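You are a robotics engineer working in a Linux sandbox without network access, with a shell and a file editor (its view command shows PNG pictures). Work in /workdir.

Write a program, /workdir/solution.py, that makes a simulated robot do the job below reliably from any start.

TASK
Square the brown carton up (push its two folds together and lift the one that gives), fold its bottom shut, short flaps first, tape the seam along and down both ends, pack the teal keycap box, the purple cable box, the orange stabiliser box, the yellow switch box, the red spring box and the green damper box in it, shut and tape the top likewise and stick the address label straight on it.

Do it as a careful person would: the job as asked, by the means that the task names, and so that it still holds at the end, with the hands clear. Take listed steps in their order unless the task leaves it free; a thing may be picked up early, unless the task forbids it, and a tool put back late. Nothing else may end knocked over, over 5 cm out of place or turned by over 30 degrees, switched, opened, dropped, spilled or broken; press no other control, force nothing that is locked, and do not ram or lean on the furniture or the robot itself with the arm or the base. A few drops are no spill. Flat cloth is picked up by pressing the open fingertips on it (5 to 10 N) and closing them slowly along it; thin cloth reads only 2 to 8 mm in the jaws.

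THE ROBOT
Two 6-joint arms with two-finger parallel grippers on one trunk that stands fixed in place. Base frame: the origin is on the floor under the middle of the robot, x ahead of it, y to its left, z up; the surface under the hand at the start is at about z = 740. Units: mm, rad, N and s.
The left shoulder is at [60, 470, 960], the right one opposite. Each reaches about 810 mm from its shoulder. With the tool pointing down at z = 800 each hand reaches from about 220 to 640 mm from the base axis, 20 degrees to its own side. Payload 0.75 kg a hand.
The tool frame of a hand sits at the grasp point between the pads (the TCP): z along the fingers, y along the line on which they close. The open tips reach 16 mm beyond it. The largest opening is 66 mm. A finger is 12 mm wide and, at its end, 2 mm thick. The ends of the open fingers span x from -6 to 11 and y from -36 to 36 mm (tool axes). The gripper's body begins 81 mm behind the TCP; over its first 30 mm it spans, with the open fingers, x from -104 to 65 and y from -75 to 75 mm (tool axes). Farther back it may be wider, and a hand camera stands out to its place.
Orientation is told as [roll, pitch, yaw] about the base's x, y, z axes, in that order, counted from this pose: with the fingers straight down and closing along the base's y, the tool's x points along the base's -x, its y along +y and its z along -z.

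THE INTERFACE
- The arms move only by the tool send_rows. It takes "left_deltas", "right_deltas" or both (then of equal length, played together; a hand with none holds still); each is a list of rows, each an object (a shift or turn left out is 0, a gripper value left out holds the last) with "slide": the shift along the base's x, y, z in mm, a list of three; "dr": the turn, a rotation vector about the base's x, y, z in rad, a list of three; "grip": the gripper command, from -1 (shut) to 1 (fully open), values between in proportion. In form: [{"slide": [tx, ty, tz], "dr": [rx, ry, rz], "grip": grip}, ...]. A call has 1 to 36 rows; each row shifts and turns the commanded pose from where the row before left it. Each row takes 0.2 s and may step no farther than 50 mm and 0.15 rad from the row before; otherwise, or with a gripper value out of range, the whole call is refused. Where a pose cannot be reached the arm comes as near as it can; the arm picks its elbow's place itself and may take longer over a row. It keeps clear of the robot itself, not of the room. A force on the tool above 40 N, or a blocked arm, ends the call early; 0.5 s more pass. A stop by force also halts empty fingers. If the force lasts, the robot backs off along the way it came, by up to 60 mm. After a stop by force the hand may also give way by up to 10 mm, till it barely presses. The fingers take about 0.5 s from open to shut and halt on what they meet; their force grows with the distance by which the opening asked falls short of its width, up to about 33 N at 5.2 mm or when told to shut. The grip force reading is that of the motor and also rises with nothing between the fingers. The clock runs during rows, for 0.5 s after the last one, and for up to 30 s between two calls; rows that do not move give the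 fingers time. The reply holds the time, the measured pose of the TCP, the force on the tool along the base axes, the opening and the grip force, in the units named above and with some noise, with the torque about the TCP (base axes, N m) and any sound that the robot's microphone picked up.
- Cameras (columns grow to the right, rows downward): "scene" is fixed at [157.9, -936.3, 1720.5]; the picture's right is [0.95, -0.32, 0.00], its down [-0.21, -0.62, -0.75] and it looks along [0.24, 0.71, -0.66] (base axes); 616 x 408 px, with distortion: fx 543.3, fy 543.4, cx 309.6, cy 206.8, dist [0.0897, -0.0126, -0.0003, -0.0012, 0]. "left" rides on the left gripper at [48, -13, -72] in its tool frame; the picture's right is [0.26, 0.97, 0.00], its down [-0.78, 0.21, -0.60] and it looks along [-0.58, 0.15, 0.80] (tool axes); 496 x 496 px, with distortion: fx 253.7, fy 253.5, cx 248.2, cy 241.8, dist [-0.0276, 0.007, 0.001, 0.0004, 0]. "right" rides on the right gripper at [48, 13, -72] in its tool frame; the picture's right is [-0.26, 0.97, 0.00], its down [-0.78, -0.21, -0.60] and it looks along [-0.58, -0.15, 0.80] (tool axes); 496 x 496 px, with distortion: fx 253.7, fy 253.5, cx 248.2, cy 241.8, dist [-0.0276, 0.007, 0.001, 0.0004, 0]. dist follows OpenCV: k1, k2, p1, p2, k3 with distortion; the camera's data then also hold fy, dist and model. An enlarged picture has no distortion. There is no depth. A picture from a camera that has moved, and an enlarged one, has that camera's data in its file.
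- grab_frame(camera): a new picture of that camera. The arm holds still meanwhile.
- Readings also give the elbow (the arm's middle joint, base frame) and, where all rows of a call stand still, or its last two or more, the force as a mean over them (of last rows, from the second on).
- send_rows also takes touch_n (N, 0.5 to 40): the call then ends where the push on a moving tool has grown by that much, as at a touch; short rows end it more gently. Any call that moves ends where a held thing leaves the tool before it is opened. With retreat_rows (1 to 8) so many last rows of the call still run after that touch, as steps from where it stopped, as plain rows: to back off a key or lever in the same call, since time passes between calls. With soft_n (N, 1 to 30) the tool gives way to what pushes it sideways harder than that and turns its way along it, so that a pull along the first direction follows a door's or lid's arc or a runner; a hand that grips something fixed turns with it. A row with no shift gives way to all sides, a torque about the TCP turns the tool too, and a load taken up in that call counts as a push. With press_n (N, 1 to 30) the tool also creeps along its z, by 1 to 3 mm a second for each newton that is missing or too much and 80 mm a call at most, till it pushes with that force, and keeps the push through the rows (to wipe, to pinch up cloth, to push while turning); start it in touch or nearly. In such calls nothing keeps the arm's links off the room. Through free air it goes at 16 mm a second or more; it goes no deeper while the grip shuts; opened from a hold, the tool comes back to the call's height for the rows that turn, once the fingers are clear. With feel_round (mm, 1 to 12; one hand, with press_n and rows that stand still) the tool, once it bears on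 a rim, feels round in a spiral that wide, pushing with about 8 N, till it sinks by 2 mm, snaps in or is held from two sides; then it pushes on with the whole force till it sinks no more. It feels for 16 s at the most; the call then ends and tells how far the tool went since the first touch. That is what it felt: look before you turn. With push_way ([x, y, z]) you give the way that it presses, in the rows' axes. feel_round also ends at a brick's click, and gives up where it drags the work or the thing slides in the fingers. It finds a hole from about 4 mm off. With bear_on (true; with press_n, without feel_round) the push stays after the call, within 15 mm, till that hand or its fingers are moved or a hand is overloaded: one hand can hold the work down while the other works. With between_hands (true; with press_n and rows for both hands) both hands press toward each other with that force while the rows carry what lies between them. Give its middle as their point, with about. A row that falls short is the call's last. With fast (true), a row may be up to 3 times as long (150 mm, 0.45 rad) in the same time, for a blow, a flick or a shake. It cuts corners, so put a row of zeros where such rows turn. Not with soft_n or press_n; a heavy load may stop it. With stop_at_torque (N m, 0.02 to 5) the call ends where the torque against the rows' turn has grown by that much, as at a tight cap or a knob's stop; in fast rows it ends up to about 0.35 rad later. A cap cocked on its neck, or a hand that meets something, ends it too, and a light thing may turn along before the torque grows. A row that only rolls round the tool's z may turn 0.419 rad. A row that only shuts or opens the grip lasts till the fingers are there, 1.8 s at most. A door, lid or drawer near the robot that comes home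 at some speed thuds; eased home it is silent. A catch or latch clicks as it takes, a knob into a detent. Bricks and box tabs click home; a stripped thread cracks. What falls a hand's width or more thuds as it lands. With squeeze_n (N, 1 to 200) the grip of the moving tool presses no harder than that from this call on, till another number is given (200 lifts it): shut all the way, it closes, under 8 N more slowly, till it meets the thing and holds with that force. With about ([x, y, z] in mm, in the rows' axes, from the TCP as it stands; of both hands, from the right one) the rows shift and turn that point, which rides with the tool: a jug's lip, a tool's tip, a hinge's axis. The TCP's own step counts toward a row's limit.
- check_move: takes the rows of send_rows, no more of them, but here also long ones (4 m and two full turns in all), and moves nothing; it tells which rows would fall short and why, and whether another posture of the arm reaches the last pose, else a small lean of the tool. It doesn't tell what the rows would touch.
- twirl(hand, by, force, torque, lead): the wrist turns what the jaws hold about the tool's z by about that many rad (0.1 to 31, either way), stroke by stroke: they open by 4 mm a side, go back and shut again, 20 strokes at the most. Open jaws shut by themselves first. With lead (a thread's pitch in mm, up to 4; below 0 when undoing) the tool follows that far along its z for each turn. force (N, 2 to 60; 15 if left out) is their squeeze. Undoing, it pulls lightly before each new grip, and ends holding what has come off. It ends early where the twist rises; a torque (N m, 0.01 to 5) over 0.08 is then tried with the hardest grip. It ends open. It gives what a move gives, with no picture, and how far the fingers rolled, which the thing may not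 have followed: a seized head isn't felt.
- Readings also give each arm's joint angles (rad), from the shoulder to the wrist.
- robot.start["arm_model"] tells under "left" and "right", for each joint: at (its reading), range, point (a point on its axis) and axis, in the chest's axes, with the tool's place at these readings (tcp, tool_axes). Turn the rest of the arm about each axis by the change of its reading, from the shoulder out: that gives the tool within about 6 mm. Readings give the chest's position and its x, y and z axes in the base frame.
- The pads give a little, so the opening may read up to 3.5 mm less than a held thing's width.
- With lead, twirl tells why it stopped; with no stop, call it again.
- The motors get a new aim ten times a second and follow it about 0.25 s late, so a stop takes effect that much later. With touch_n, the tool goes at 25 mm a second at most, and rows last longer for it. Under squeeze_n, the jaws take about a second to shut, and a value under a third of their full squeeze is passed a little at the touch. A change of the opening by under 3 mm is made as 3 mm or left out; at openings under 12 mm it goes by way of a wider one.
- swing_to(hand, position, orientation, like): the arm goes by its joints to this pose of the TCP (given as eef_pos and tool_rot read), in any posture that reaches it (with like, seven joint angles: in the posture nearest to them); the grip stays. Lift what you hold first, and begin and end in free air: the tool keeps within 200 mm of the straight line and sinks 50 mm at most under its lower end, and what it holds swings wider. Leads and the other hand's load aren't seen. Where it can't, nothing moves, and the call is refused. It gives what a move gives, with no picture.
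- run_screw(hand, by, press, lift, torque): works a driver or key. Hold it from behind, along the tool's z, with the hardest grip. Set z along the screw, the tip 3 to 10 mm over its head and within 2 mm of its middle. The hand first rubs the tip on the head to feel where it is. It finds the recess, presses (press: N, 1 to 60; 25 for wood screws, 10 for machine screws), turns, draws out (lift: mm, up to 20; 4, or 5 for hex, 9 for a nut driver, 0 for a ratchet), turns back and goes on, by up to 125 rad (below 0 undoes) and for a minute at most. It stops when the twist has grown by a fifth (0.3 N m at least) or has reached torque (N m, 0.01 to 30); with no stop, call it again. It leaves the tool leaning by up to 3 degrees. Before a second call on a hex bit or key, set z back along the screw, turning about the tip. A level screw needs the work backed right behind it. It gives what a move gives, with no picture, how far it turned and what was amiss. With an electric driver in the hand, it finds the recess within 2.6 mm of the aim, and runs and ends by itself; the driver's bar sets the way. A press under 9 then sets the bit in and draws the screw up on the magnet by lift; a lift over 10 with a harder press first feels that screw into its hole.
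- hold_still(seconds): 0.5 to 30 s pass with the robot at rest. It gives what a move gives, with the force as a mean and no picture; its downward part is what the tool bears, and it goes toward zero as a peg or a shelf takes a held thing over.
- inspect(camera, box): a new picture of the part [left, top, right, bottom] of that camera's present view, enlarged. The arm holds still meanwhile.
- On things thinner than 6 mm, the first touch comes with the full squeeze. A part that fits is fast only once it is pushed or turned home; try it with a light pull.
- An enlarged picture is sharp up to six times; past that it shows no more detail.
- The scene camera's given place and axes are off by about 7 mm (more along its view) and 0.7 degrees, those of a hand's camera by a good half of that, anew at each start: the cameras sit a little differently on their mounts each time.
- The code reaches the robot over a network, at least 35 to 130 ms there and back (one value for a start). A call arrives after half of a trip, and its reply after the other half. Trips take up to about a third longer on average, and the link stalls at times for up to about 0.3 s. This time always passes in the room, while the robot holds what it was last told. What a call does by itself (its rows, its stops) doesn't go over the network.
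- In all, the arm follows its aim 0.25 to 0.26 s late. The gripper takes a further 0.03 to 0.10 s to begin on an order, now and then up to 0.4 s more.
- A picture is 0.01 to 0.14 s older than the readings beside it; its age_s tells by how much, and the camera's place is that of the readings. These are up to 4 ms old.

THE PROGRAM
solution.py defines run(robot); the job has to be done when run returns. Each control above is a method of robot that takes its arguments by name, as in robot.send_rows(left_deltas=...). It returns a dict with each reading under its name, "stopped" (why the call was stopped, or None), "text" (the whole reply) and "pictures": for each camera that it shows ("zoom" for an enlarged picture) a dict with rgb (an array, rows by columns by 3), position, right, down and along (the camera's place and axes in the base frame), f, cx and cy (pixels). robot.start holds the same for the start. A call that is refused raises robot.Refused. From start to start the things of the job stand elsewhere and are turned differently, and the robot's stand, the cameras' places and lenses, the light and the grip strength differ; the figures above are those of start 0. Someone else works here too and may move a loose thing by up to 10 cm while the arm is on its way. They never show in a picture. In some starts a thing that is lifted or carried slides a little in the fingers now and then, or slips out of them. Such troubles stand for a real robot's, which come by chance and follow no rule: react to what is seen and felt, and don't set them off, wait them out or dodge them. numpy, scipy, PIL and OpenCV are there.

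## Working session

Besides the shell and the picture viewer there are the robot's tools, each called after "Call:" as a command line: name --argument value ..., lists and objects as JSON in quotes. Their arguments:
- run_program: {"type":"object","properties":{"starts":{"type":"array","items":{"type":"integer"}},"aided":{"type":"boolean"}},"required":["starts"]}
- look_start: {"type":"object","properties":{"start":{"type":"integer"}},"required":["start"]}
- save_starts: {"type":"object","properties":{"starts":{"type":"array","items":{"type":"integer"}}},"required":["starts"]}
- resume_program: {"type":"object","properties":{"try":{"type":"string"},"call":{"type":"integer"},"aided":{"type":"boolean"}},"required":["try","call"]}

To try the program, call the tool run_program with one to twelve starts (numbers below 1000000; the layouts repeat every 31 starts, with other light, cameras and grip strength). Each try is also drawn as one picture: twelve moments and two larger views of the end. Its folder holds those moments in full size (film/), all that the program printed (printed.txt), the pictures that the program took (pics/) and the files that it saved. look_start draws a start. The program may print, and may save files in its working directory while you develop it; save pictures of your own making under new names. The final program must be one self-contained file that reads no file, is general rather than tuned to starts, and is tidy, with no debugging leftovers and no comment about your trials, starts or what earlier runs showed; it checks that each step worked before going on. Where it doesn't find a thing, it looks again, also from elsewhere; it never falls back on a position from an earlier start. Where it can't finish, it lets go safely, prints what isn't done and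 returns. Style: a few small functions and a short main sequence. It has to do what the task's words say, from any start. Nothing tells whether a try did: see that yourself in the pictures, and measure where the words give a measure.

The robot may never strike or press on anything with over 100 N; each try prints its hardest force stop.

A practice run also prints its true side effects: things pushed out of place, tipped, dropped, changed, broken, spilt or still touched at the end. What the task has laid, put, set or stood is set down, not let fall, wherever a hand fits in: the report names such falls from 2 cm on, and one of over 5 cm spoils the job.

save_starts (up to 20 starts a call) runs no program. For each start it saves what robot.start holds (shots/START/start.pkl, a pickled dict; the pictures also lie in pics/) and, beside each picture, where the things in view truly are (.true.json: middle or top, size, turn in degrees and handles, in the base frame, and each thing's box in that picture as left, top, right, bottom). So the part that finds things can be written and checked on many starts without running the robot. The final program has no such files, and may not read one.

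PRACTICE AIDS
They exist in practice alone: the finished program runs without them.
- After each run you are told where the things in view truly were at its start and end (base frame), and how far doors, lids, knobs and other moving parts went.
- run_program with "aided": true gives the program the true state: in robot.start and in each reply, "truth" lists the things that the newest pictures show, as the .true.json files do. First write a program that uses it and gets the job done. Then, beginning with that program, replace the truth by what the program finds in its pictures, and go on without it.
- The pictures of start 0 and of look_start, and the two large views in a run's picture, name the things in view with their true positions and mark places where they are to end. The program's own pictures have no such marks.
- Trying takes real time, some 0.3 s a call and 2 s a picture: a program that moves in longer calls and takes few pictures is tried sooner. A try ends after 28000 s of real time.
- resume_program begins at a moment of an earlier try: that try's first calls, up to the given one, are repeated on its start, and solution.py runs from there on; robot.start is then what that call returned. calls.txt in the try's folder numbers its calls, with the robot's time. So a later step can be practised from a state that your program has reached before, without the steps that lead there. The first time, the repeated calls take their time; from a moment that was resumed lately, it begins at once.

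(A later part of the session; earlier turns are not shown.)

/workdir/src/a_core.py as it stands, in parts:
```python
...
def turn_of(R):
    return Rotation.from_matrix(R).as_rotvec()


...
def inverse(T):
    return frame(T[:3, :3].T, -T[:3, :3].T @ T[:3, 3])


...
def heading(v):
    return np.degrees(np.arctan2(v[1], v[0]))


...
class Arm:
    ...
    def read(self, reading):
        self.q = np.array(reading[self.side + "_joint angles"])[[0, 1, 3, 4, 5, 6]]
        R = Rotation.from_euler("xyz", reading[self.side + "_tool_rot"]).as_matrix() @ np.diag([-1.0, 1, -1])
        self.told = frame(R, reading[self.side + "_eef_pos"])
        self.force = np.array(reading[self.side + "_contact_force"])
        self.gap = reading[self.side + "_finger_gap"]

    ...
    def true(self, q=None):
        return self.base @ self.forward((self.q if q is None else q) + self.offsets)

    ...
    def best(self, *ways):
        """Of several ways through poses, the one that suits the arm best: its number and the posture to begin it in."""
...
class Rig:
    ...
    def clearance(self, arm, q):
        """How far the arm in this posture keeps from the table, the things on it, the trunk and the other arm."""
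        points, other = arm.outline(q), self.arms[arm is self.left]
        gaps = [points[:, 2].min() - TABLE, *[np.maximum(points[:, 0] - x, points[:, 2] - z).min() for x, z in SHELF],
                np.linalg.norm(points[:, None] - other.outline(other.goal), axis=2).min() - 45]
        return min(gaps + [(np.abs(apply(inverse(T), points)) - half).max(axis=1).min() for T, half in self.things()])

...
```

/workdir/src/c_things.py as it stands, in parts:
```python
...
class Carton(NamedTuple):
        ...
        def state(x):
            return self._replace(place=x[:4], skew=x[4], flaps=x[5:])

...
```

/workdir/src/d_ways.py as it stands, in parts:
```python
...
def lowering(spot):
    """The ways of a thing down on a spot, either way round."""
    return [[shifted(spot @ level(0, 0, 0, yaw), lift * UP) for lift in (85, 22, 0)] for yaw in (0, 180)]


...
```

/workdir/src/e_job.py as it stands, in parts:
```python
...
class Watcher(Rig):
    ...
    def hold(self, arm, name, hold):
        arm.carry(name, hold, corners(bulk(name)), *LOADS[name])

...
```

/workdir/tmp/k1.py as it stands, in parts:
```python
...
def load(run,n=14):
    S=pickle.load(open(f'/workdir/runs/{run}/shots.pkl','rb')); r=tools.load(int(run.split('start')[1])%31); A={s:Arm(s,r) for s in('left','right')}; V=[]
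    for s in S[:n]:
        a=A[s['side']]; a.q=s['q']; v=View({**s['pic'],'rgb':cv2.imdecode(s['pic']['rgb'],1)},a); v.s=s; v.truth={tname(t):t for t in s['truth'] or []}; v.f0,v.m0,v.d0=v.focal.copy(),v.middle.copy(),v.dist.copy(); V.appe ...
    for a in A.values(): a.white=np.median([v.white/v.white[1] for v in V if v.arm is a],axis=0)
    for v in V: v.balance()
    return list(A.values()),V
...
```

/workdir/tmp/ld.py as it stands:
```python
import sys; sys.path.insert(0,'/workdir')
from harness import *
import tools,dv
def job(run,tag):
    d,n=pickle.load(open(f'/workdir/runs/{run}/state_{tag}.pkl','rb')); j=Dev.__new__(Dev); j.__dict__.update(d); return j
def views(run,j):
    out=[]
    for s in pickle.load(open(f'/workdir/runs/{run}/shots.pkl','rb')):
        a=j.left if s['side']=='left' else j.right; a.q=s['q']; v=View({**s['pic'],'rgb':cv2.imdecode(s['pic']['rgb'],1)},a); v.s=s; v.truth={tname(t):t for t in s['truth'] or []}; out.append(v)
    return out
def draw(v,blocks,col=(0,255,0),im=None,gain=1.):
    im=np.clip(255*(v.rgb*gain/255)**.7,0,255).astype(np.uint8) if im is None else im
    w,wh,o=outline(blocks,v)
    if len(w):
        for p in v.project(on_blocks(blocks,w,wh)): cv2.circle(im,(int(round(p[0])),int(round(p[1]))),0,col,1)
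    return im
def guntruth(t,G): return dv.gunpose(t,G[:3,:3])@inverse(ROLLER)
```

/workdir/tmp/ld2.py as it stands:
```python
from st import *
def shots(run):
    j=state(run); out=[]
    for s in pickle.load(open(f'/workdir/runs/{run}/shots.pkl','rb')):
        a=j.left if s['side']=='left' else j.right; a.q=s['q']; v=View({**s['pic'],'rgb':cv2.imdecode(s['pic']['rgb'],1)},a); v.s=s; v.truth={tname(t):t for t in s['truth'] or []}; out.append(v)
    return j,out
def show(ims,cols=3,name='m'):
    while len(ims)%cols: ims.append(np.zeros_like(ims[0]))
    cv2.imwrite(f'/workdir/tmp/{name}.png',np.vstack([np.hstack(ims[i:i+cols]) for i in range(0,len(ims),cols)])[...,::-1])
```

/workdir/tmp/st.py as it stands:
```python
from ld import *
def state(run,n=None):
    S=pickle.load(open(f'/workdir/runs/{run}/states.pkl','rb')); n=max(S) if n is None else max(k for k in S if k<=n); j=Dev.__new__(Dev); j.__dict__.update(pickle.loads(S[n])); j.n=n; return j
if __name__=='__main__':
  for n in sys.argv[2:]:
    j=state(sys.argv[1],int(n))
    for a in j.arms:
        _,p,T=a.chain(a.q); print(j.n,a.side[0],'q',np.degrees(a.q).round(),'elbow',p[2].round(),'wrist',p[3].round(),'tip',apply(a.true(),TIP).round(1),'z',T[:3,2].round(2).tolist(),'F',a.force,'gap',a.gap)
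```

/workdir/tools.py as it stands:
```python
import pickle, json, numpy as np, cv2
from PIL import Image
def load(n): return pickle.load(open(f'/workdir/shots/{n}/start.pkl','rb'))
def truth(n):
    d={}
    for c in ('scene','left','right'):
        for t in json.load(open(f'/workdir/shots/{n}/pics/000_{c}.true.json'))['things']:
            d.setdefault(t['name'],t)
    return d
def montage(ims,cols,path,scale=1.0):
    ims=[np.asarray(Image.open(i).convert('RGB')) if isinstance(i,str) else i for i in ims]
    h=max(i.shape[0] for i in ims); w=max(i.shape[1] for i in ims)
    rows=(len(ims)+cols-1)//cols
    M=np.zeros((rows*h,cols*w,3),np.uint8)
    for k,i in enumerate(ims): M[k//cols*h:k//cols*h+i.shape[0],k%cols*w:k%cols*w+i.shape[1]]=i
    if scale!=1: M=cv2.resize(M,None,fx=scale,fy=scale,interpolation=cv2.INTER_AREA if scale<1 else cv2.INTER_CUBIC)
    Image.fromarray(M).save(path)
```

```bash
cd /workdir; ls runs/092_start18/pics | grep png | tail -n +38 | head -14; sed -n 183,192p runs/092_start18/calls.txt | cut -c1-200; cd tmp; python3 st.py 092_start18 185 186 187; python3 -c "
from tools import montage
import glob
f=sorted(glob.glob('/workdir/runs/092_start18/pics/*.png'))
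f=[x for x in f if 180<int(x.split('/')[-1][:3])<210]
print(f)
" 2>/dev/null || (cd ..; python3 -c "
from tools import montage
import glob
f=sorted(glob.glob('/workdir/runs/092_start18/pics/*.png'))
f=[x for x in f if 186<int(x.split('/')[-1][:3])<210 and 'right' in x]
print(f); montage(f[:6],3,'tmp/m.png',0.8)
")
```

```text
158_left.png
160_right.png
172_left.png
175_right.png
183_left.png
185_right.png
188_right.png
190_right.png
195_right.png
197_left.png
203_right.png
221_left.png
228_left.png
230_right.png
183 452.4 s send_rows
184 452.5 s grab_frame
185 456.7 s send_rows
186 465.0 s send_rows
187 471.8 s send_rows
188 472.8 s send_rows
189 476.0 s send_rows
190 476.1 s grab_frame
191 480.1 s send_rows
192 480.2 s grab_frame
185 l q [ 10. -30. 105.  -0.  75.   0.] elbow [ -37.  487. 1250.] wrist [ 248.  437. 1327.] tip [ 356.3  417.2 1142.6] z [0.5, -0.08, -0.86] F [ 5.9 -1.8  5.5] gap 66.0
185 r q [103.  29.  56. -58.  82.  22.] elbow [  17. -277. 1193.] wrist [ -48.   15. 1221.] tip [ 125.5   88.9 1109.7] z [0.78, 0.37, -0.5] F [ 1.4 -7.  -6.6] gap 22.9
185 l q [ 10. -30. 105.  -0.  75.   0.] elbow [ -37.  487. 1250.] wrist [ 248.  437. 1327.] tip [ 356.3  417.2 1142.6] z [0.5, -0.08, -0.86] F [ 5.9 -1.8  5.5] gap 66.0
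185 r q [103.  29.  56. -58.  82.  22.] elbow [  17. -277. 1193.] wrist [ -48.   15. 1221.] tip [ 125.5   88.9 1109.7] z [0.78, 0.37, -0.5] F [ 1.4 -7.  -6.6] gap 22.9
185 l q [ 10. -30. 105.  -0.  75.   0.] elbow [ -37.  487. 1250.] wrist [ 248.  437. 1327.] tip [ 356.3  417.2 1142.6] z [0.5, -0.08, -0.86] F [ 5.9 -1.8  5.5] gap 66.0
185 r q [103.  29.  56. -58.  82.  22.] elbow [  17. -277. 1193.] wrist [ -48.   15. 1221.] tip [ 125.5   88.9 1109.7] z [0.78, 0.37, -0.5] F [ 1.4 -7.  -6.6] gap 22.9
['/workdir/runs/092_start18/pics/183_left.png', '/workdir/runs/092_start18/pics/185_right.png', '/workdir/runs/092_start18/pics/188_right.png', '/workdir/runs/092_start18/pics/190_right.png', '/workdir/runs/092_start18/pics/195_right.png', '/workdir/runs/092_start18/pics/197_left.png', '/workdir/runs/092_start18/pics/203_right.png']
```

```bash
cd /workdir; ls runs/092_start18/pics | grep png | wc -l;  ls runs/092_start18/pics | grep png | tail -n +45 | tr '\n' ' '; ls runs/092_start18/film; cat > tmp/g1.py <<'E'
from ld2 import *
j,V=shots('092_start18')
V=[v for v in V if v.s['t']>472]
for i,v in enumerate(V[:14]): print(i,v.s['t'],v.s['side'],v.truth.get('gun'))
show([v.rgb.astype(np.uint8) for v in V if v.s['side']=='right'][:6])
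E
cd tmp; python3 g1.py | cut -c1-600
```

```text
109
190_right.png 195_right.png 197_left.png 203_right.png 221_left.png 228_left.png 230_right.png 232_right.png 234_left.png 237_right.png 239_left.png 241_right.png 243_left.png 245_left.png 247_right.png 249_left.png 252_right.png 254_right.png 256_left.png 258_right.png 260_left.png 262_right.png 264_left.png 266_left.png 269_right.png 271_left.png 273_right.png 275_right.png 277_left.png 279_right.png 281_left.png 283_right.png 286_left.png 288_left.png 290_right.png 292_left.png 294_right.png 296_right.png 298_left.png 300_right.png 302_left.png 305_right.png 307_left.png 309_left.png 311_right.png 313_left.png 315_right.png 317_right.png 319_left.png 321_right.png 324_left.png 326_right.png 328_left.png 330_left.png 332_right.png 334_left.png 336_right.png 338_right.png 340_left.png 343_right.png 345_left.png 347_right.png 349_left.png 351_left.png 353_right.png 00_0s.png
01_48s.png
02_72s.png
03_104s.png
04_134s.png
05_170s.png
06_218s.png
07_277s.png
08_348s.png
09_465s.png
10_580s.png
11_704s.png
0 476.0 left {'name': 'blue tape gun', 'centre': [539.0, -461.0, 786.0], 'size': [307.0, 125.0, 58.0], 'yaw': 0.0, 'tilt': 90, 'foot_top_z': [706.0, 865.0], 'handles': [[448.0, -461.0, 758.0]]}
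1 480.1 right None
2 485.0 right None
3 488.7 left {'name': 'blue tape gun', 'centre': [539.0, -461.0, 786.0], 'size': [307.0, 125.0, 58.0], 'yaw': 0.0, 'tilt': 90, 'foot_top_z': [706.0, 865.0], 'handles': [[448.0, -461.0, 758.0]]}
4 491.2 right None
5 494.5 left None
6 498.2 right None
7 502.9 left None
8 507.1 left None
9 511.5 right None
10 516.4 left None
11 520.0 right None
12 523.3 right None
13 527.0 left {'name': 'blue tape gun', 'centre': [539.0, -461.0, 786.0], 'size': [307.0, 125.0, 58.0], 'yaw': 0.0, 'tilt': 90, 'foot_top_z': [706.0, 865.0], 'handles': [[448.0, -461.0, 758.0]]}
```

View /workdir/tmp/m.png

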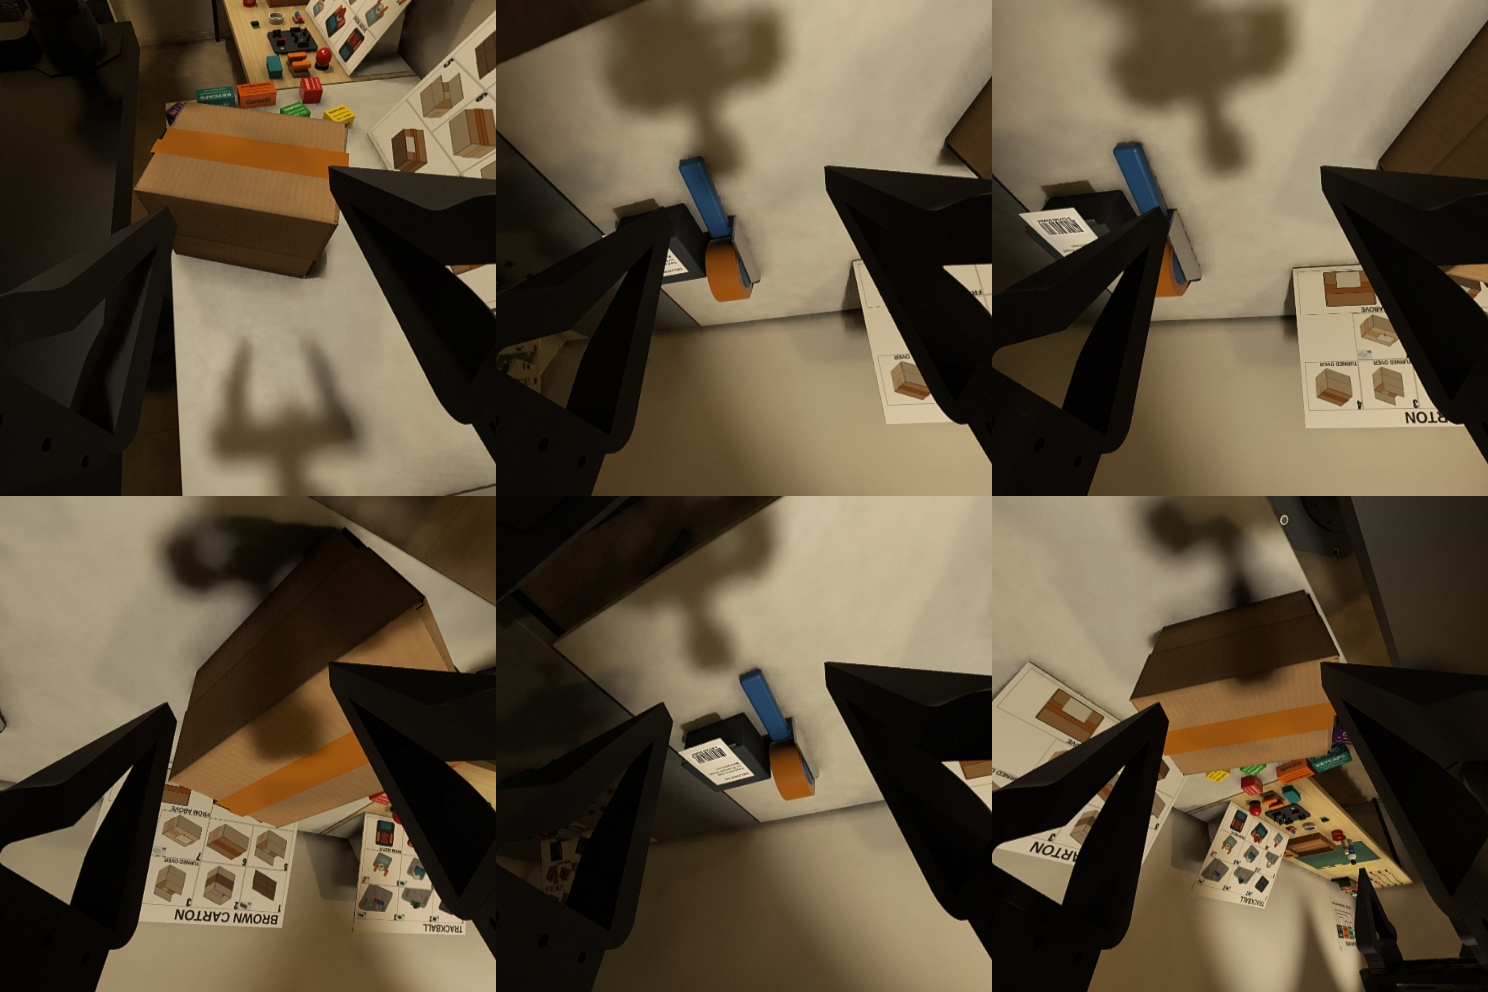

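```bash
cd /workdir; cat > tmp/g2.py <<'E'
from ld2 import *
j=state('092_start18',185); R=j.right
print(j.homes['gun'][:3,3],heading(j.homes['gun'][:3,0]))
ways=lowering(j.homes['gun'])[:1]
n,q=R.best(*[[p@R.hold for p in w] for w in ways])
P=j.way(R,q); print(len(P))
for i,s in enumerate(P):
    if i%4==0 or i>60:
        T=R.true(s[:6]); G=T@inverse(R.hold); print(i,np.degrees(s[:6]).round(),'tcp',T[:3,3].round(),'gun',G[:3,3].round(),'x',G[:3,0].round(2).tolist(),'z',G[:3,2].round(2).tolist(),round(j.clearance(R,s[:6])))
E
cd tmp; python3 g2.py; grep -l "left the tool" ../runs/*/printed.txt | tr '\n' ' '; grep -h "left the tool" ../runs/*/printed.txt | grep '>>' | cut -c1-120
```

```text
[ 457.35 -405.37  769.  ] 7.067738760260399
66
0 [102.  23.  61. -58.  82.  22.] tcp [ 118.   62. 1138.] gun [ 163.   45. 1117.] x [0.67, -0.26, -0.7] z [-0.38, -0.93, -0.01] 44
4 [102.  -1.  83. -58.  82.  22.] tcp [ 143.  -53. 1200.] gun [ 187.  -70. 1178.] x [0.66, -0.24, -0.71] z [-0.38, -0.93, -0.04] 102
8 [102. -26. 106. -58.  82.  22.] tcp [ 170. -178. 1207.] gun [ 214. -194. 1184.] x [0.65, -0.22, -0.72] z [-0.38, -0.92, -0.07] 111
12 [ 92. -26. 106. -33.  76.  20.] tcp [ 159. -176. 1154.] gun [ 190. -193. 1116.] x [0.31, -0.22, -0.92] z [-0.39, -0.92, 0.09] 97
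16 [ 81. -26. 106.  -8.  71.  19.] tcp [ 137. -164. 1134.] gun [ 149. -177. 1085.] x [-0.09, -0.12, -0.99] z [-0.39, -0.91, 0.15] 76
20 [ 71. -26. 106.  17.  65.  17.] tcp [ 123. -141. 1150.] gun [ 115. -144. 1099.] x [-0.45, 0.1, -0.89] z [-0.43, -0.9, 0.12] 81
24 [ 60. -26. 106.  41.  59.  16.] tcp [ 133. -119. 1198.] gun [ 109. -106. 1153.] x [-0.68, 0.38, -0.63] z [-0.52, -0.85, 0.05] 156
28 [ 50. -26. 106.  66.  54.  14.] tcp [ 174. -111. 1264.] gun [ 143.  -82. 1234.] x [-0.72, 0.64, -0.26] z [-0.66, -0.75, -0.02] 214
32 [ 39. -26. 106.  91.  48.  13.] tcp [ 240. -135. 1334.] gun [ 211.  -93. 1325.] x [-0.58, 0.79, 0.17] z [-0.81, -0.59, -0.05] 282
36 [ 28. -26. 106. 115.  42.  11.] tcp [ 315. -195. 1393.] gun [ 296. -149. 1405.] x [-0.33, 0.76, 0.56] z [-0.92, -0.39, -0.02] 338
40 [ 18. -26. 106. 140.  37.  10.] tcp [ 382. -289. 1429.] gun [ 376. -247. 1461.] x [-0.05, 0.54, 0.84] z [-0.98, -0.21, 0.07] 344
44 [  7. -26. 106. 165.  31.   8.] tcp [ 425. -400. 1439.] gun [ 432. -374. 1484.] x [0.16, 0.17, 0.97] z [-0.98, -0.09, 0.18] 345
48 [  5. -21. 113. 171.  30.   8.] tcp [ 483. -424. 1348.] gun [ 501. -403. 1392.] x [0.39, 0.08, 0.92] z [-0.91, -0.07, 0.4] 268
52 [  5. -15. 123. 171.  30.   8.] tcp [ 520. -422. 1221.] gun [ 549. -399. 1258.] x [0.63, 0.1, 0.77] z [-0.77, -0.06, 0.63] 236
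56 [  5.  -9. 133. 171.  30.   8.] tcp [ 522. -421. 1093.] gun [ 560. -398. 1121.] x [0.81, 0.11, 0.58] z [-0.57, -0.04, 0.82] 163
60 [  5.  -3. 142. 171.  30.   8.] tcp [ 490. -424.  976.] gun [ 534. -400.  991.] x [0.94, 0.12, 0.33] z [-0.33, -0.02, 0.94] 85
61 [  5.  -2. 145. 171.  30.   8.] tcp [ 478. -424.  949.] gun [ 522. -401.  961.] x [0.96, 0.12, 0.27] z [-0.27, -0.02, 0.96] 65
62 [  5.  -0. 147. 171.  30.   8.] tcp [ 464. -426.  923.] gun [ 509. -402.  932.] x [0.97, 0.12, 0.2] z [-0.2, -0.02, 0.98] 57
63 [  5.   1. 149. 171.  30.   8.] tcp [ 448. -427.  899.] gun [ 493. -403.  905.] x [0.98, 0.12, 0.14] z [-0.14, -0.01, 0.99] 57
64 [  5.   3. 152. 171.  30.   8.] tcp [ 430. -428.  876.] gun [ 476. -404.  879.] x [0.99, 0.12, 0.07] z [-0.07, -0.01, 1.0] 36
65 [  5.   4. 154. 171.  30.   8.] tcp [ 411. -429.  854.] gun [ 457. -405.  854.] x [0.99, 0.12, -0.0] z [0.0, -0.0, 1.0] 35
../runs/032_start0/printed.txt ../runs/087_start11/printed.txt ../runs/087_start18/printed.txt ../runs/092_start18/printed.txt    >> stopped in row 6 (right hand): the held thing left the tool; the commanded pose is now the measured one
  419    >> stopped in row 24 (right hand): the held thing left the tool; the commanded pose is now the measured one
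  528    >> stopped in row 5 (left hand): the held thing left the tool; the commanded pose is now the measured one
   90    >> stopped in row 6 (right hand): the held thing left the tool; the commanded pose is now the measured one
  472    >> 187 stopped in row 29 (right hand): the held thing left the tool; the commanded pose is now the measured one
```

```bash
cd /workdir; for r in 087_start11 087_start18; do echo $r; grep -B3 -A4 "left the tool" runs/$r/printed.txt | cut -c1-200; done; ls runs | grep -E "^0(8[5-9]|9)" | tr '\n' ' '; grep -c . runs/09[12]*/printed.txt; grep -h "seat" runs/09[12]*/printed.txt | sort | uniq | cut -c1-100 | head -40
```

```text
087_start11
  342   carton [384. -21. 868. -23.] skew 89 [51. 92. 53. 92.] [0.93] | err [ 0.83 -1.33 -0.66] [ 0.12  0.07 -0.44] skew 89 fb51 ft1 lb88 rb88
  401    >> heard: snap
  419    >> heard: thud
  419    >> stopped in row 24 (right hand): the held thing left the tool; the commanded pose is now the measured one
  419   seat gun [0. 0. 0.] [0. 0. 0.]
  428 == tape done at call 167
  434   carton [384. -21. 868. -23.] skew 89 [90. 92. 90. 92.] [0.83] | err [ 1.11 -3.52 -0.7 ] [ 0.08 -0.04 -0.63] skew 89 bb90 fb90 ft0 lb90
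  479   carton [363.  40. 788. -15.] skew 91 [ 0. -0. -0.  0.] [0.76] | err [ 0.97 -3.57 -2.02] [ 0.01  0.04 -0.45] skew 89 bb90 bt0 fb90 ft0 lb89
--
  514   carton [364.  42. 789. -15.] skew 91 [-57.  -1. -55.  -0.] [0.77] | err [ 1.67 -1.39 -1.04] [ 0.07 -0.07 -0.5 ] skew 89 bt-56 fb90 ft-57 rb89
  514 == spread done at call 191
  526   carton [364.  42. 790. -15.] skew 91 [-57.  -1. -55.  -0.] [0.9] | err [ 1.55 -1.32 -0.21] [-0.02  0.01 -0.6 ] skew 89 ft-57
  528    >> stopped in row 5 (left hand): the held thing left the tool; the commanded pose is now the measured one
  532   seat teal [0. 0. 0.] [0. 0. 0.]
  544   note teal [445. 314. 754.] err [ 5.37 -4.31 -3.78] -0.2
  549   note teal [444. 312. 758.] err [ 4.43 -5.55  0.45] -0.2
  557   carton [371.  57. 788. -12.] skew 91 [-57.  -1. -55.  -0.] [0.95] | err [ 1.48 -1.97 -2.11] [-0.13  0.03 -0.61] skew 89 bb90 bt-55 ft-56
087_start18
   24 == survey done at call 21
   24 == plan_work done at call 21
   51   seat teal [0. 0. 0.] [0. 0. 0.]
   90    >> stopped in row 6 (right hand): the held thing left the tool; the commanded pose is now the measured one
  128 FAILED Failed('there is no room for the orange box') carry:184 < clear_room:232 < play:158
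085_start0 086_start0 087_start1 087_start11 087_start12 087_start18 087_start25 087_start8 088_start8 089_start8 090_start1 090_start12 090_start18 090_start8 091_start1 091_start11 091_start25 091_start8 092_start12 092_start15 092_start18 092_start20 092_start26 092_start5 runs/091_start1/printed.txt:49
runs/091_start11/printed.txt:62
runs/091_start25/printed.txt:65
runs/091_start8/printed.txt:59
runs/092_start12/printed.txt:60
runs/092_start15/printed.txt:93
runs/092_start18/printed.txt:43
runs/092_start20/printed.txt:71
runs/092_start26/printed.txt:56
runs/092_start5/printed.txt:35
   82   seat purple [ 1. -1.  9.] [ 0. -4. -1.]
   84   seat teal [-1.  0.  7.] [ 0. -3. -1.]
  222   seat orange [ 4.  0. -7.] [ 0.  4. -1.]
  573   seat gun [ 1.  1. -5.] [ 2. -7.  2.]
  573   seat purple [0. 0. 0.] [0. 0. 0.]
  708   seat red [-1.  2.  7.] [-2.  0.  0.]
 1074   seat gun [ 1.  1. -6.] [ 1. -7.  2.]
```

```bash
cd /workdir; cat > tmp/g3.py <<'E'
from ld2 import *
import re,glob
for r in sorted(glob.glob('/workdir/runs/09[12]*')):
    run=r.split('/')[-1]; S=pickle.load(open(r+'/states.pkl','rb')); out=[]
    for n in sorted(S):
        d=pickle.loads(S[n]); R=d['right']
        if R.holds=='gun': out.append('%d:%.1f'%(n,R.gap))
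    print(run,' '.join(o.split(':')[1] for o in out))
    for n in [int(x) for x in re.findall(r'tape the \w+ done at call (\d+)',open(r+'/printed.txt').read())]:
        j=state(run,n); R=j.right; ways=lowering(j.homes['gun'])[:1]
        k,q=R.best(*[[p@R.hold for p in w] for w in ways]); P=j.way(R,q)
        print('    ',n,np.degrees(R.goal).round(),'->',np.degrees(q).round(),len(P),'top',max(R.true(s[:6])[2,3] for s in P).round(),'hold',R.hold[:3,3].round(),np.degrees(turn_of(R.hold[:3,:3]@GUN_GRASP[:3,:3].T)).round())
E
cd tmp; python3 g3.py
```

```text
091_start1 21.8 21.8 21.8 21.8 21.8 21.8 21.8 22.8 21.8 21.8 21.8 21.8 21.8 21.8 21.8 21.8 22.8 22.8 22.8 22.8 22.8 22.8 22.4 22.4 21.8 21.8 21.8 21.8 21.8 21.8 21.8 21.8 22.4 21.8 21.8 21.8 21.8 21.8 21.8 21.8 21.8 23.1 23.1 21.8 21.8 21.8 21.8 21.8 21.8 21.8
     159 [100.  29.  54. -53.  88.  18.] -> [  28.   17.  132. -145.   30.  -18.] 27 top 1137.0 hold [-47. -18.   4.] [ 1. -6. -0.]
     355 [102.  34.  62. -55.  77.  27.] -> [  29.   17.  131. -143.   28.  -20.] 25 top 1107.0 hold [-48. -18.   3.] [ 1. -5. -0.]
091_start11 22.0 22.0 22.0 22.0 22.0 22.0 22.0 22.4 22.0 22.0 22.0 22.0 22.0 22.0 22.0 21.7 23.1 23.1 23.1 23.1 23.1 23.1 22.4 22.4 22.4 22.4 22.0 21.7 21.7 21.7 21.7 21.7 21.7 21.7 22.0 21.7 21.7 21.7 21.7 21.7 22.0 21.7 21.7 23.4 23.4 23.4 23.4 23.4 23.1 22.8 22.4 22.0
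     145 [100.  30.  54. -53.  81.  21.] -> [  44.   19.  129. -108.   33.  -33.] 31 top 1175.0 hold [-46. -15.  -6.] [ 2. -3.  0.]
     341 [101.  40.  50. -52.  76.  24.] -> [  45.   21.  127. -105.   37.  -34.] 20 top 1071.0 hold [-44. -15.  -2.] [ 1. -5. -0.]
091_start25 21.8 21.8 21.8 21.8 21.8 21.8 21.8 22.3 21.8 21.8 21.8 21.8 21.8 21.8 21.8 21.8 22.8 22.8 22.6 22.6 22.6 22.6 22.3 22.1 21.6 21.8 21.8 21.8 21.8 21.8 21.8 21.8 22.1 21.8 21.8 21.8 21.8 21.8 21.8 21.8 21.8 23.0 23.0 22.8 22.8 22.8 22.8 22.3 22.3 21.8
     197 [101.  29.  55. -53.  82.  17.] -> [  13.    3.  160. -168.   35.   -5.] 30 top 1161.0 hold [-48. -19.  -1.] [ 1. -4.  0.]
     403 [101.  35.  61. -55.  70.  24.] -> [  13.    3.  159. -166.   33.   -6.] 29 top 1114.0 hold [-48. -19.  -3.] [ 1. -2.  0.]
091_start8 21.8 21.8 21.8 21.8 21.8 21.8 21.8 22.4 21.8 21.8 21.8 21.8 21.8 21.8 21.8 21.8 22.8 22.8 23.0 22.8 22.8 22.8 22.3 22.3 21.8 21.8 21.8 21.8 21.8 21.8 21.8 21.8 22.1 21.8 21.8 21.8 21.8 21.8 21.8 21.8 21.8 23.0 23.0 22.8 22.8 22.8 22.6 22.6 22.4 21.8
     159 [105.  42.  35. -59.  85.  14.] -> [  52.   17.  130. -110.   31.  -40.] 31 top 1182.0 hold [-46. -19.  -0.] [ 1. -2.  1.]
     345 [101.  37.  59. -62.  70.  27.] -> [  47.   17.  128. -112.   25.  -43.] 20 top 1076.0 hold [-49. -20.   1.] [1. 0. 1.]
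092_start12 21.7 21.7 21.7 21.7 21.7 21.7 21.7 22.0 21.7 21.7 21.7 21.7 21.7 21.7 21.7 21.7 23.2 23.2 22.8 22.8 22.8 22.0 22.0 21.7 21.7 21.7 21.7 21.7 21.7 21.7 21.7 22.0 21.7 21.7 21.7 21.7 21.7 21.7 21.7 21.7 23.2 23.2 22.8 22.8 22.8 22.8 22.4 22.4 21.7 21.7 21.7 21.7 21.7 21.7 21.7 21.7 22.0 21.7 21.7 21.7 21.7 21.7 21.7 21.7 21.7 22.8 22.8 22.4 22.4 22.4 22.4 22.0 22.0 21.7
     222 [101.  27.  61. -58.  79.  19.] -> [  45.   17.  127. -101.   32.  -51.] 32 top 1189.0 hold [-45. -20.   5.] [ 0. -1.  1.]
     421 [100.  44.  47. -59.  77.  22.] -> [ 45.  17. 125. -97.  32. -54.] 20 top 1071.0 hold [-45. -20.   6.] [ 1. -0.  1.]
092_start15 21.8 21.8 21.8 21.8 21.8 21.8 21.8 22.2 21.8 21.8 21.8 21.8 21.8 21.8 21.8 21.8 22.7 22.7 22.4 22.4 22.4 22.4 22.2 22.2 21.8 21.8 21.8 21.8 21.8 21.8 21.8 21.8 22.0 21.8 21.8 21.8 21.8 21.8 21.8 21.8 21.8 22.9 22.9 22.7 22.7 22.7 22.4 22.4 22.4 21.8
     232 [102.  29.  57. -60.  82.  23.] -> [  41.   13.  140. -123.   35.  -25.] 25 top 1162.0 hold [-46. -17.  -0.] [ 2. -3.  0.]
     418 [102.  39.  55. -62.  73.  28.] -> [  41.   13.  139. -120.   34.  -28.] 22 top 1075.0 hold [-45. -17.  -2.] [ 1. -2.  0.]
092_start18 21.7 21.7 21.7 21.7 21.7 21.7 21.7 22.3 21.7 21.7 21.7 21.7 21.7 21.7 21.7 21.7 23.2 23.2 22.9 22.9 22.9 22.9
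     185 [102.  29.  55. -58.  82.  22.] -> [  5.   4. 154. 171.  30.   8.] 66 top 1439.0 hold [-49. -18.   0.] [ 3. -3.  0.]
092_start20 21.7 21.7 21.7 21.7 21.7 21.7 21.7 22.8 21.7 21.7 21.7 21.7 21.7 21.9 21.7 21.7 23.0 23.0 23.0 23.0 22.8 22.8 22.4 22.4 21.9
     157 [104.  40.  37. -57.  85.  15.] -> [  50.   20.  126. -109.   32.  -43.] 31 top 1182.0 hold [-45. -19.  -2.] [ 1. -2. -0.]
092_start26 21.7 21.7 21.7 21.7 21.7 21.7 21.7 22.8 21.7 21.7 21.7 21.7 21.7 21.7 21.7 21.7 22.4 22.4 22.4 22.0 22.0 22.0 22.0 21.7 21.7 21.7 21.7 21.7 21.7 21.7 21.7 21.7 21.7 22.4 21.7 21.7 21.7 21.7 21.7 21.7 21.7 21.7 22.8 22.8 22.6 22.6 22.6 22.6 22.5 22.4 21.7
     158 [101.  20.  65. -52.  74.  24.] -> [  44.    7.  144. -113.   28.  -35.] 29 top 1212.0 hold [-48. -20.   4.] [ 1. -0.  0.]
     357 [102.  36.  58. -56.  74.  25.] -> [  46.    9.  147. -123.   37.  -23.] 21 top 1079.0 hold [-50. -20.   3.] [ 1. -6.  0.]
092_start5 21.7 21.7 21.7 21.7 21.7 21.7 21.7 23.1 21.7 21.7 21.7 21.7 21.7 22.0 21.7 21.7 23.8 23.8 23.8 23.4 23.4
```

```bash
cd /workdir; tail -22 runs/092_start5/printed.txt | cut -c1-220; echo; sed -n '/fold the long flaps done/,/put the tape gun back done/p' runs/092_start12/printed.txt | head -16 | cut -c1-220; echo; tail -32 runs/092_start20/printed.txt | head -16 | cut -c1-220
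```

```text
  274 == 5 fold the short flaps done at call 117
  300   carton [382. -14. 871. -22.] skew 88 [ 1. 92. -1. 92.] [0.85, 0.18] | err [-3.95  2.27  1.66] [-0.01 -0.07  0.07] skew 88 bb0 fb0 lb88 rb88
  335   carton [381. -14. 870. -21.] skew 88 [52. 92. 52. 92.] [0.89, 0.66, 0.75, 0.5] | err [-4.72  1.88  1.11] [ 0.08 -0.05  0.33] skew 87 bb52 fb52 ft0 lb90 rb90
  335 == 6 fold the long flaps done at call 139
  354   carton [382. -14. 871. -22.] skew 88 [52. 92. 54. 92.] [0.9] | err [-4.87  2.36  1.9 ] [0.14 0.   0.05] skew 87 bb52 fb52 ft0 rb90
  423    >> 168 heard: snap
  432   carton [383. -14. 871. -22.] skew 89 [53. 92. 63. 92.] [0.79, 0.81] | err [-3.34  1.58  1.53] [ 0.   -0.02  0.15] skew 87 bb90 fb90 lb90 rb90
  432 MISHAP at call 172 require:15 < tape:412
Mishap: the tape does not hold the flaps down
  432 MISHAP at call 172 put:150 < put_back:165 < let_go:180 < recover:224
Mishap: the right arm finds no clear way
  432 MISHAP at call 172 put:150 < put_back:165 < let_go:180 < recover:224
Mishap: the right arm finds no clear way
  432 MISHAP at call 172 put:150 < put_back:165 < let_go:180 < recover:224
Mishap: the right arm finds no clear way
  432 MISHAP at call 172 put:150 < put_back:165 < let_go:180 < recover:224
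Mishap: the right arm finds no clear way
  432 MISHAP at call 172 put:150 < put_back:165 < let_go:180 < recover:224
Mishap: the right arm finds no clear way
  432 MISHAP at call 172 put:150 < put_back:165 < let_go:180 < recover:224
Mishap: the right arm finds no clear way
  432 GAVE UP tape the bottom

  351 == 6 fold the long flaps done at call 145
  370   carton [380. -16. 869. -22.] skew 88 [51. 92. 53. 92.] [0.76] | err [ 0.89  1.84 -0.05] [ 0.13 -0.01  0.22] skew 88 bb52 fb52 ft1 lb88 rb89
  438    >> 174 heard: snap
  448   carton [382. -16. 869. -21.] skew 89 [51. 92. 62. 92.] [0.65, 0.7] | err [ 2.56 -0.18 -0.27] [-0.09  0.05  0.77] skew 88 bb90 bt1 fb90 lb90 rb90
  448 MISHAP at call 178 require:15 < tape:412
Mishap: the tape does not hold the flaps down
  472   carton [381. -15. 870. -22.] skew 88 [69. 92. 87. 92.] [0.78] | err [1.28 1.41 0.74] [0.09 0.01 0.11] skew 87 bb90 fb90 ft0 lb90 rb90
  491   carton [381. -15. 869. -22.] skew 88 [62. 92. 87. 92.] [0.66] | err [1.6  1.5  0.44] [0.12 0.05 0.05] skew 87 bb90 fb90 ft0 lb90
  552    >> 217 heard: snap
  561   carton [381. -16. 870. -21.] skew 88 [90. 92. 90. 92.] [0.73, 0.72] | err [1.37 0.9  0.9 ] [-0.12  0.06  0.56] skew 88 bb90 bt0 fb90 lb90 rb90
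  565 == 7 tape the bottom done at call 222
  573   seat gun [ 1.  1. -5.] [ 2. -7.  2.]
  580 == 8 put the tape gun back done at call 228

  768 == 16 pack the green box done at call 317
  772   carton [373.  41. 792. -13.] skew 92 [-58.  -0. -55.  -0.] [0.79] | err [2.1  3.27 2.42] [ 0.08 -0.14  0.17] skew 87 bt-55 fb90 ft-58 rb89
  853   carton [374.  80. 792. -21.] skew 91 [32. 92. 49. 92.] [0.75, 0.69, 0.23, 0.21] | err [0.03 0.47 1.56] [ 0.06 -0.09  1.32] skew 88 bt47 fb90 ft29 lt88 rb89 rt88
  853 == 17 shut the top done at call 338
  865    >> 341 stopped in row 6 (right hand): the force on the tool passed its limit at 40 N (the readings are from after the stop); the commande
  865 MISHAP at call 341 move_carton:428 < tape:387
Mishap: stopped in row 6 (right hand): the force on the tool passed its limit at 40 N (the readings are from after the stop)
  881   carton [376.  81. 791. -23.] skew 92 [30. 92. 46. 92.] [0.3, 0.84] | err [1.65 1.93 1.1 ] [ 0.06 -0.09  0.11] skew 88 bt47 fb90 ft29 lt88 rb89 rt88
  893    >> 350 stopped in row 6 (right hand): the force on the tool passed its limit at 40 N (the readings are from after the stop); the commande
  893 MISHAP at call 350 move_carton:428 < tape:387
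Mishap: stopped in row 6 (right hand): the force on the tool passed its limit at 40 N (the readings are from after the stop)
  909   carton [376.  81. 791. -23.] skew 92 [30. 92. 46. 92.] [0.31, 0.88] | err [1.47 1.66 1.31] [ 0.06 -0.09  0.19] skew 88 bt47 fb90 ft29 lt88 rb89 rt88
  921    >> 359 stopped in row 6 (right hand): the force on the tool passed its limit at 40 N (the readings are from after the stop); the commande
  921 MISHAP at call 359 move_carton:428 < tape:387
Mishap: stopped in row 6 (right hand): the force on the tool passed its limit at 40 N (the readings are from after the stop)
  937   carton [376.  81. 791. -22.] skew 92 [30. 92. 46. 92.] [0.6, 0.84] | err [1.79 1.79 0.96] [ 0.06 -0.09  0.31] skew 88 bt47 fb90 ft29 lt88 rb89 rt88
```

```bash
cd /workdir; sed -n 426,429p src/e_job.py; for r in runs/09[12]*; do echo $r; grep -B2 "shut the top done" $r/printed.txt | grep carton | cut -c1-170; done
```

```text
        for arm, (way, back) in ways.items():
            self.travel(arm, way + back, grip=0.7)
        self.together({arm: way for arm, (way, _) in ways.items()}, 18)
        self.together({arm: back for arm, (_, back) in ways.items()}, 8, free=True)
runs/091_start1
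  753   carton [370.  44. 789. -13.] skew 92 [-55.  -2. -56.  -1.] [0.62] | err [11.91  1.78 -0.77] [-0.   -0.12 -0.08] skew 88 bt-55 ft-53 lt-1 rb89
  845   carton [365.  35. 786. -16.] skew 91 [50. 92. 51. 92.] [0.51, 0.46, 0.54, 0.28, 0.53, 0.48, 0.54, 0.0, 0.85, 0.66, 0.67, 0.36] | err [ 9.3  -2.83 -3.57] [ 0.11 -0
runs/091_start11
  696   carton [367.  46. 790. -12.] skew 92 [-56.  -1. -56.  -0.] [0.76] | err [ 0.89 -1.63  0.13] [ 0.01 -0.11 -0.14] skew 88 bt-56 ft-55 lt0 rb89
  778   carton [371.  45. 789. -17.] skew 92 [51. 92. 51. 92.] [0.9, 0.76, 0.66, 0.35] | err [ 0.25 -2.68 -0.67] [ 0.    0.   -0.51] skew 88 bb90 bt50 fb90 ft49 lt88 rt88
runs/091_start25
  878   carton [378.  42. 791. -13.] skew 92 [-56.  -0. -56.   0.] [0.79] | err [ 2.36 -2.17  0.77] [ 0.   -0.09 -0.56] skew 87 bt-56 ft-56 rb89
  962   carton [384.  38. 791. -17.] skew 93 [50. 92. 51. 92.] [0.82, 0.75, 0.66, 0.55] | err [ 2.37 -4.96  0.93] [ 0.08 -0.03 -0.49] skew 88 bt50 fb90 ft49 lt88 rt88
runs/091_start8
  726   carton [383.  42. 792. -13.] skew 92 [-55.  -2. -56.  -0.] [0.74] | err [-1.78  5.5   1.76] [ 0.02 -0.08  1.09] skew 87 bt-56 ft-55 lt-1 rb89
  808   carton [387.  40. 791. -19.] skew 92 [50. 92. 51. 92.] [0.81, 0.62, 0.7, 0.46] | err [-2.52  3.57  0.83] [ 0.   -0.    0.95] skew 88 bb90 bt50 fb90 ft49 lt88 rt88
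runs/092_start12
  895   carton [375.  50. 790. -16.] skew 92 [-57.  -2. -53.  -0.] [0.76] | err [1.38 3.31 0.54] [ 0.02 -0.09  0.52] skew 88 bt-55 ft-57 lt-1 rb89
  976   carton [380.  47. 790. -22.] skew 93 [49. 92. 51. 92.] [0.86, 0.75, 0.6, 0.46] | err [0.78 2.11 0.44] [ 0.04 -0.08  0.22] skew 88 bt51 fb90 ft48 lt88 rb89 rt88
runs/092_start15
  874   carton [370.  47. 790. -13.] skew 92 [-57.  -0. -54.   0.] [0.8] | err [-3.19  6.48  0.5 ] [ 0.01 -0.09  0.73] skew 88 bt-55 ft-57 rb89
  955   carton [374.  46. 790. -18.] skew 92 [49. 92. 52. 92.] [0.91, 0.8, 0.69, 0.51] | err [-3.58  5.07  0.31] [0.   0.   0.49] skew 88 bb90 bt50 fb90 ft48 lt88 rt88
runs/092_start18
runs/092_start20
  772   carton [373.  41. 792. -13.] skew 92 [-58.  -0. -55.  -0.] [0.79] | err [2.1  3.27 2.42] [ 0.08 -0.14  0.17] skew 87 bt-55 fb90 ft-58 rb89
  853   carton [374.  80. 792. -21.] skew 91 [32. 92. 49. 92.] [0.75, 0.69, 0.23, 0.21] | err [0.03 0.47 1.56] [ 0.06 -0.09  1.32] skew 88 bt47 fb90 ft29 lt88 rb89 rt88
runs/092_start26
  730   carton [380.  37. 790. -14.] skew 92 [-56.  -3. -59.  -0.] [0.71] | err [1.42 2.27 0.38] [ 0.   -0.11 -0.04] skew 88 bt-58 ft-55 lt-1 rb89
  810   carton [384.  32. 791. -17.] skew 93 [50. 92. 50. 92.] [0.82, 0.72, 0.52, 0.5] | err [ 0.25 -1.07  0.82] [0.02 0.   0.51] skew 88 bb90 bt49 fb90 ft49 lt88 rt88
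runs/092_start5
```

```bash
cd /workdir; sed -n '/choose the places/,/make room done/p' runs/092_start15/printed.txt | cut -c1-200
```

```text
   26 == 1 choose the places done at call 21
  103   note orange [585. -16. 756.] err [ 8.4  0.6 -2. ] 0.5
  105   note orange [582. -15. 759.] err [5.7 1.9 0.5] 0.7
  111 MISHAP at call 56 require:15 < take:142 < carry:202 < clear_room:254
Mishap: the fingers missed the orange thing
  120    >> 58 heard: thud
  123   carton [333.  53. 826. -80.] skew 2 [ 0. -0. -0.  0.] [0.87] | err [-3.66  3.94  2.98] [-0.18 -0.14  0.37] skew 2 
  126   note orange [549. -16. 756.] err [ 5.03  3.06 -2.36] 0.2
  131   note orange [550. -18. 758.] err [ 6.06  0.84 -0.14] 0.2
  132   note orange [551. -18. 756.] err [ 6.37  0.25 -1.68] 0.0
  137 MISHAP at call 70 require:15 < take:142 < carry:202 < clear_room:254
Mishap: the fingers missed the orange thing
  144    >> 72 heard: thud
  146   carton [333.  53. 826. -80.] skew 2 [ 0. -0. -0.  0.] [0.88] | err [-3.48  3.73  2.85] [-0.19  0.03  0.37] skew 2 
  148   note orange [532. -38. 756.] err [ 5.06  2.26 -1.8 ] 0.3
  153   note orange [534. -40. 758.] err [ 6.48  0.75 -0.27] 0.9
  155   note orange [534. -40. 757.] err [ 6.78  0.57 -0.95] 0.8
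  160 MISHAP at call 84 require:15 < take:142 < carry:202 < clear_room:254
Mishap: the fingers missed the orange thing
  169   carton [333.  53. 826. -80.] skew 2 [ 0. -0.  0.  0.] [0.86] | err [-3.36  3.86  2.24] [-0.24  0.08  0.34] skew 2 bt0 rt0
  172   note orange [512. -19. 760.] err [ 4.09  5.38 -4.89] -7.6
  176   note orange [527. -31. 752.] err [ 18.23  -6.18 -13.17] 7.2
  176 MISHAP at call 93 require:15 < recheck:82 < approach:132 < take:140 < carry:202 < clear_room:254
Mishap: the orange thing has been moved
  182   carton [333.  53. 826. -80.] skew 2 [ 0. -0.  0.  0.] [0.84] | err [-3.5   3.4   2.17] [-0.27  0.11  0.39] skew 2 bt0 rt0
  186   note orange [514. -24. 759.] err [ 5.65  0.32 -5.67] 0.8
  188   note orange [515. -28. 759.] err [ 6.52 -3.3  -5.98] 1.1
  193 MISHAP at call 104 require:15 < take:142 < carry:202 < clear_room:254
Mishap: the fingers missed the orange thing
  200    >> 106 heard: thud
  201   carton [333.  53. 826. -80.] skew 2 [ 0. -0.  0.  0.] [0.81] | err [-3.82  3.75  2.72] [-0.12 -0.13  0.45] skew 2 
  204   note orange [504.  -5. 760.] err [ 3.72  5.8  -5.82] -6.5
  208   note orange [507. -15. 758.] err [ 7.06 -4.05 -7.74] 4.1
  210   note orange [505.  -9. 760.] err [ 4.81  1.76 -6.32] 0.4
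  222   seat orange [ 4.  0. -7.] [ 0.  4. -1.]
  230 == 2 make room done at call 125
```

```bash
cd /workdir/tmp; cat > g4.py <<'E'
from ld2 import *
run='092_start15'; S=pickle.load(open(f'/workdir/runs/{run}/states.pkl','rb'))
for n in sorted(S):
    if 50<n<122:
        j=state(run,n); R=j.right; T=R.true(); H=inverse(j.at['orange'])@T
        if np.linalg.norm(H[:3,3])<30 or R.gap<60: print(n,'gap',R.gap,'H',H[:3,3].round(),'z',H[:3,2].round(2).tolist(),'y',H[:3,1].round(2).tolist(),j.at['orange'][:3,3].round(),round(heading(j.at['orange'][:3,0])),R.holds)
j,V=shots(run); V=[v for v in V if v.s['side']=='right' and 95<v.s['t']<225]
for v in V: print(round(v.s['t']),{k:v.truth['orange'].get(k) for k in ('centre','yaw','tilt')} if 'orange' in v.truth else None)
print(j.left.shoulder)
E
python3 g4.py
```

```text
123 {'centre': [551.0, -24.0, 758.0], 'yaw': 180.0, 'tilt': 0}
126 {'centre': [551.0, -24.0, 758.0], 'yaw': 180.0, 'tilt': 0}
146 {'centre': [534.0, -46.0, 758.0], 'yaw': -177.0, 'tilt': 0}
148 {'centre': [534.0, -46.0, 758.0], 'yaw': -177.0, 'tilt': 0}
169 {'centre': [515.0, -30.0, 765.0], 'yaw': -171.0, 'tilt': 9}
172 {'centre': [515.0, -30.0, 765.0], 'yaw': -171.0, 'tilt': 9}
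182 {'centre': [515.0, -30.0, 765.0], 'yaw': -171.0, 'tilt': 9}
201 {'centre': [507.0, -16.0, 766.0], 'yaw': -173.0, 'tilt': 10}
204 {'centre': [507.0, -16.0, 766.0], 'yaw': -173.0, 'tilt': 10}
[ 60. 470. 960.]
```

```bash
cd /workdir/tmp; cat > g4.py <<'E'
from ld2 import *
run='092_start15'; S=pickle.load(open(f'/workdir/runs/{run}/states.pkl','rb'))
for n in sorted(S):
    if 50<n<122:
        j=state(run,n)
        for R in j.arms:
          T=R.true(); H=inverse(j.at['orange'])@T
          if np.linalg.norm(H[:3,3])<30 or R.gap<60: print(n,R.side,'gap',R.gap,'H',H[:3,3].round(),'z',H[:3,2].round(2).tolist(),'y',H[:3,1].round(2).tolist(),j.at['orange'][:3,3].round(),round(heading(j.at['orange'][:3,0])),R.holds)
j,V=shots(run); V=[v for v in V if 95<v.s['t']<225]
print([(round(v.s['t']),v.s['side']) for v in V])
show([v.rgb.astype(np.uint8) for v in V[:6]])
E
python3 g4.py
```

```text
55 left gap 66.0 H [-3.  5. 14.] z [0.58, -0.33, -0.74] y [0.0, 0.91, -0.41] [582. -15. 759.] 6 None
57 left gap 47.5 H [-29.  23. 118.] z [0.58, -0.33, -0.75] y [-0.01, 0.91, -0.41] [582. -15. 759.] 6 None
69 left gap 65.6 H [-1.  7. 16.] z [0.4, -0.37, -0.84] y [-0.01, 0.91, -0.41] [551. -18. 756.] 0 None
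71 left gap 44.9 H [-19.  24. 126.] z [0.4, -0.37, -0.84] y [-0.0, 0.92, -0.4] [551. -18. 756.] 0 None
83 left gap 66.0 H [-0.  6. 15.] z [0.4, -0.37, -0.84] y [-0.0, 0.91, -0.41] [534. -40. 757.] 4 None
85 left gap 46.4 H [-19.  24. 127.] z [0.4, -0.37, -0.84] y [-0.0, 0.91, -0.41] [534. -40. 757.] 4 None
103 left gap 66.0 H [-1.  5. 15.] z [0.21, -0.4, -0.89] y [-0.0, 0.91, -0.41] [515. -28. 759.] 10 None
105 left gap 52.1 H [ -9.  23. 130.] z [0.21, -0.4, -0.89] y [0.0, 0.91, -0.41] [515. -28. 759.] 10 None
117 left gap 66.0 H [ 0.  7. 11.] z [0.2, -0.27, -0.94] y [-0.0, 0.96, -0.27] [505.  -9. 760.] 7 None
119 left gap 44.0 H [ 1.  7. 89.] z [0.21, -0.26, -0.94] y [-0.0, 0.96, -0.27] [505.  -9. 760.] 7 orange
120 left gap 43.3 H [-165.  408.   96.] z [0.21, -0.03, -0.98] y [0.13, 0.99, -0.01] [505.  -9. 760.] 7 orange
[(103, 'left'), (105, 'left'), (120, 'left'), (123, 'right'), (126, 'right'), (131, 'left'), (132, 'left'), (144, 'left'), (146, 'right'), (148, 'right'), (153, 'left'), (155, 'left'), (167, 'left'), (169, 'right'), (172, 'right'), (176, 'left'), (180, 'left'), (182, 'right'), (186, 'left'), (188, 'left'), (200, 'left'), (201, 'right'), (204, 'right'), (208, 'left'), (210, 'left'), (222, 'left')]
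```

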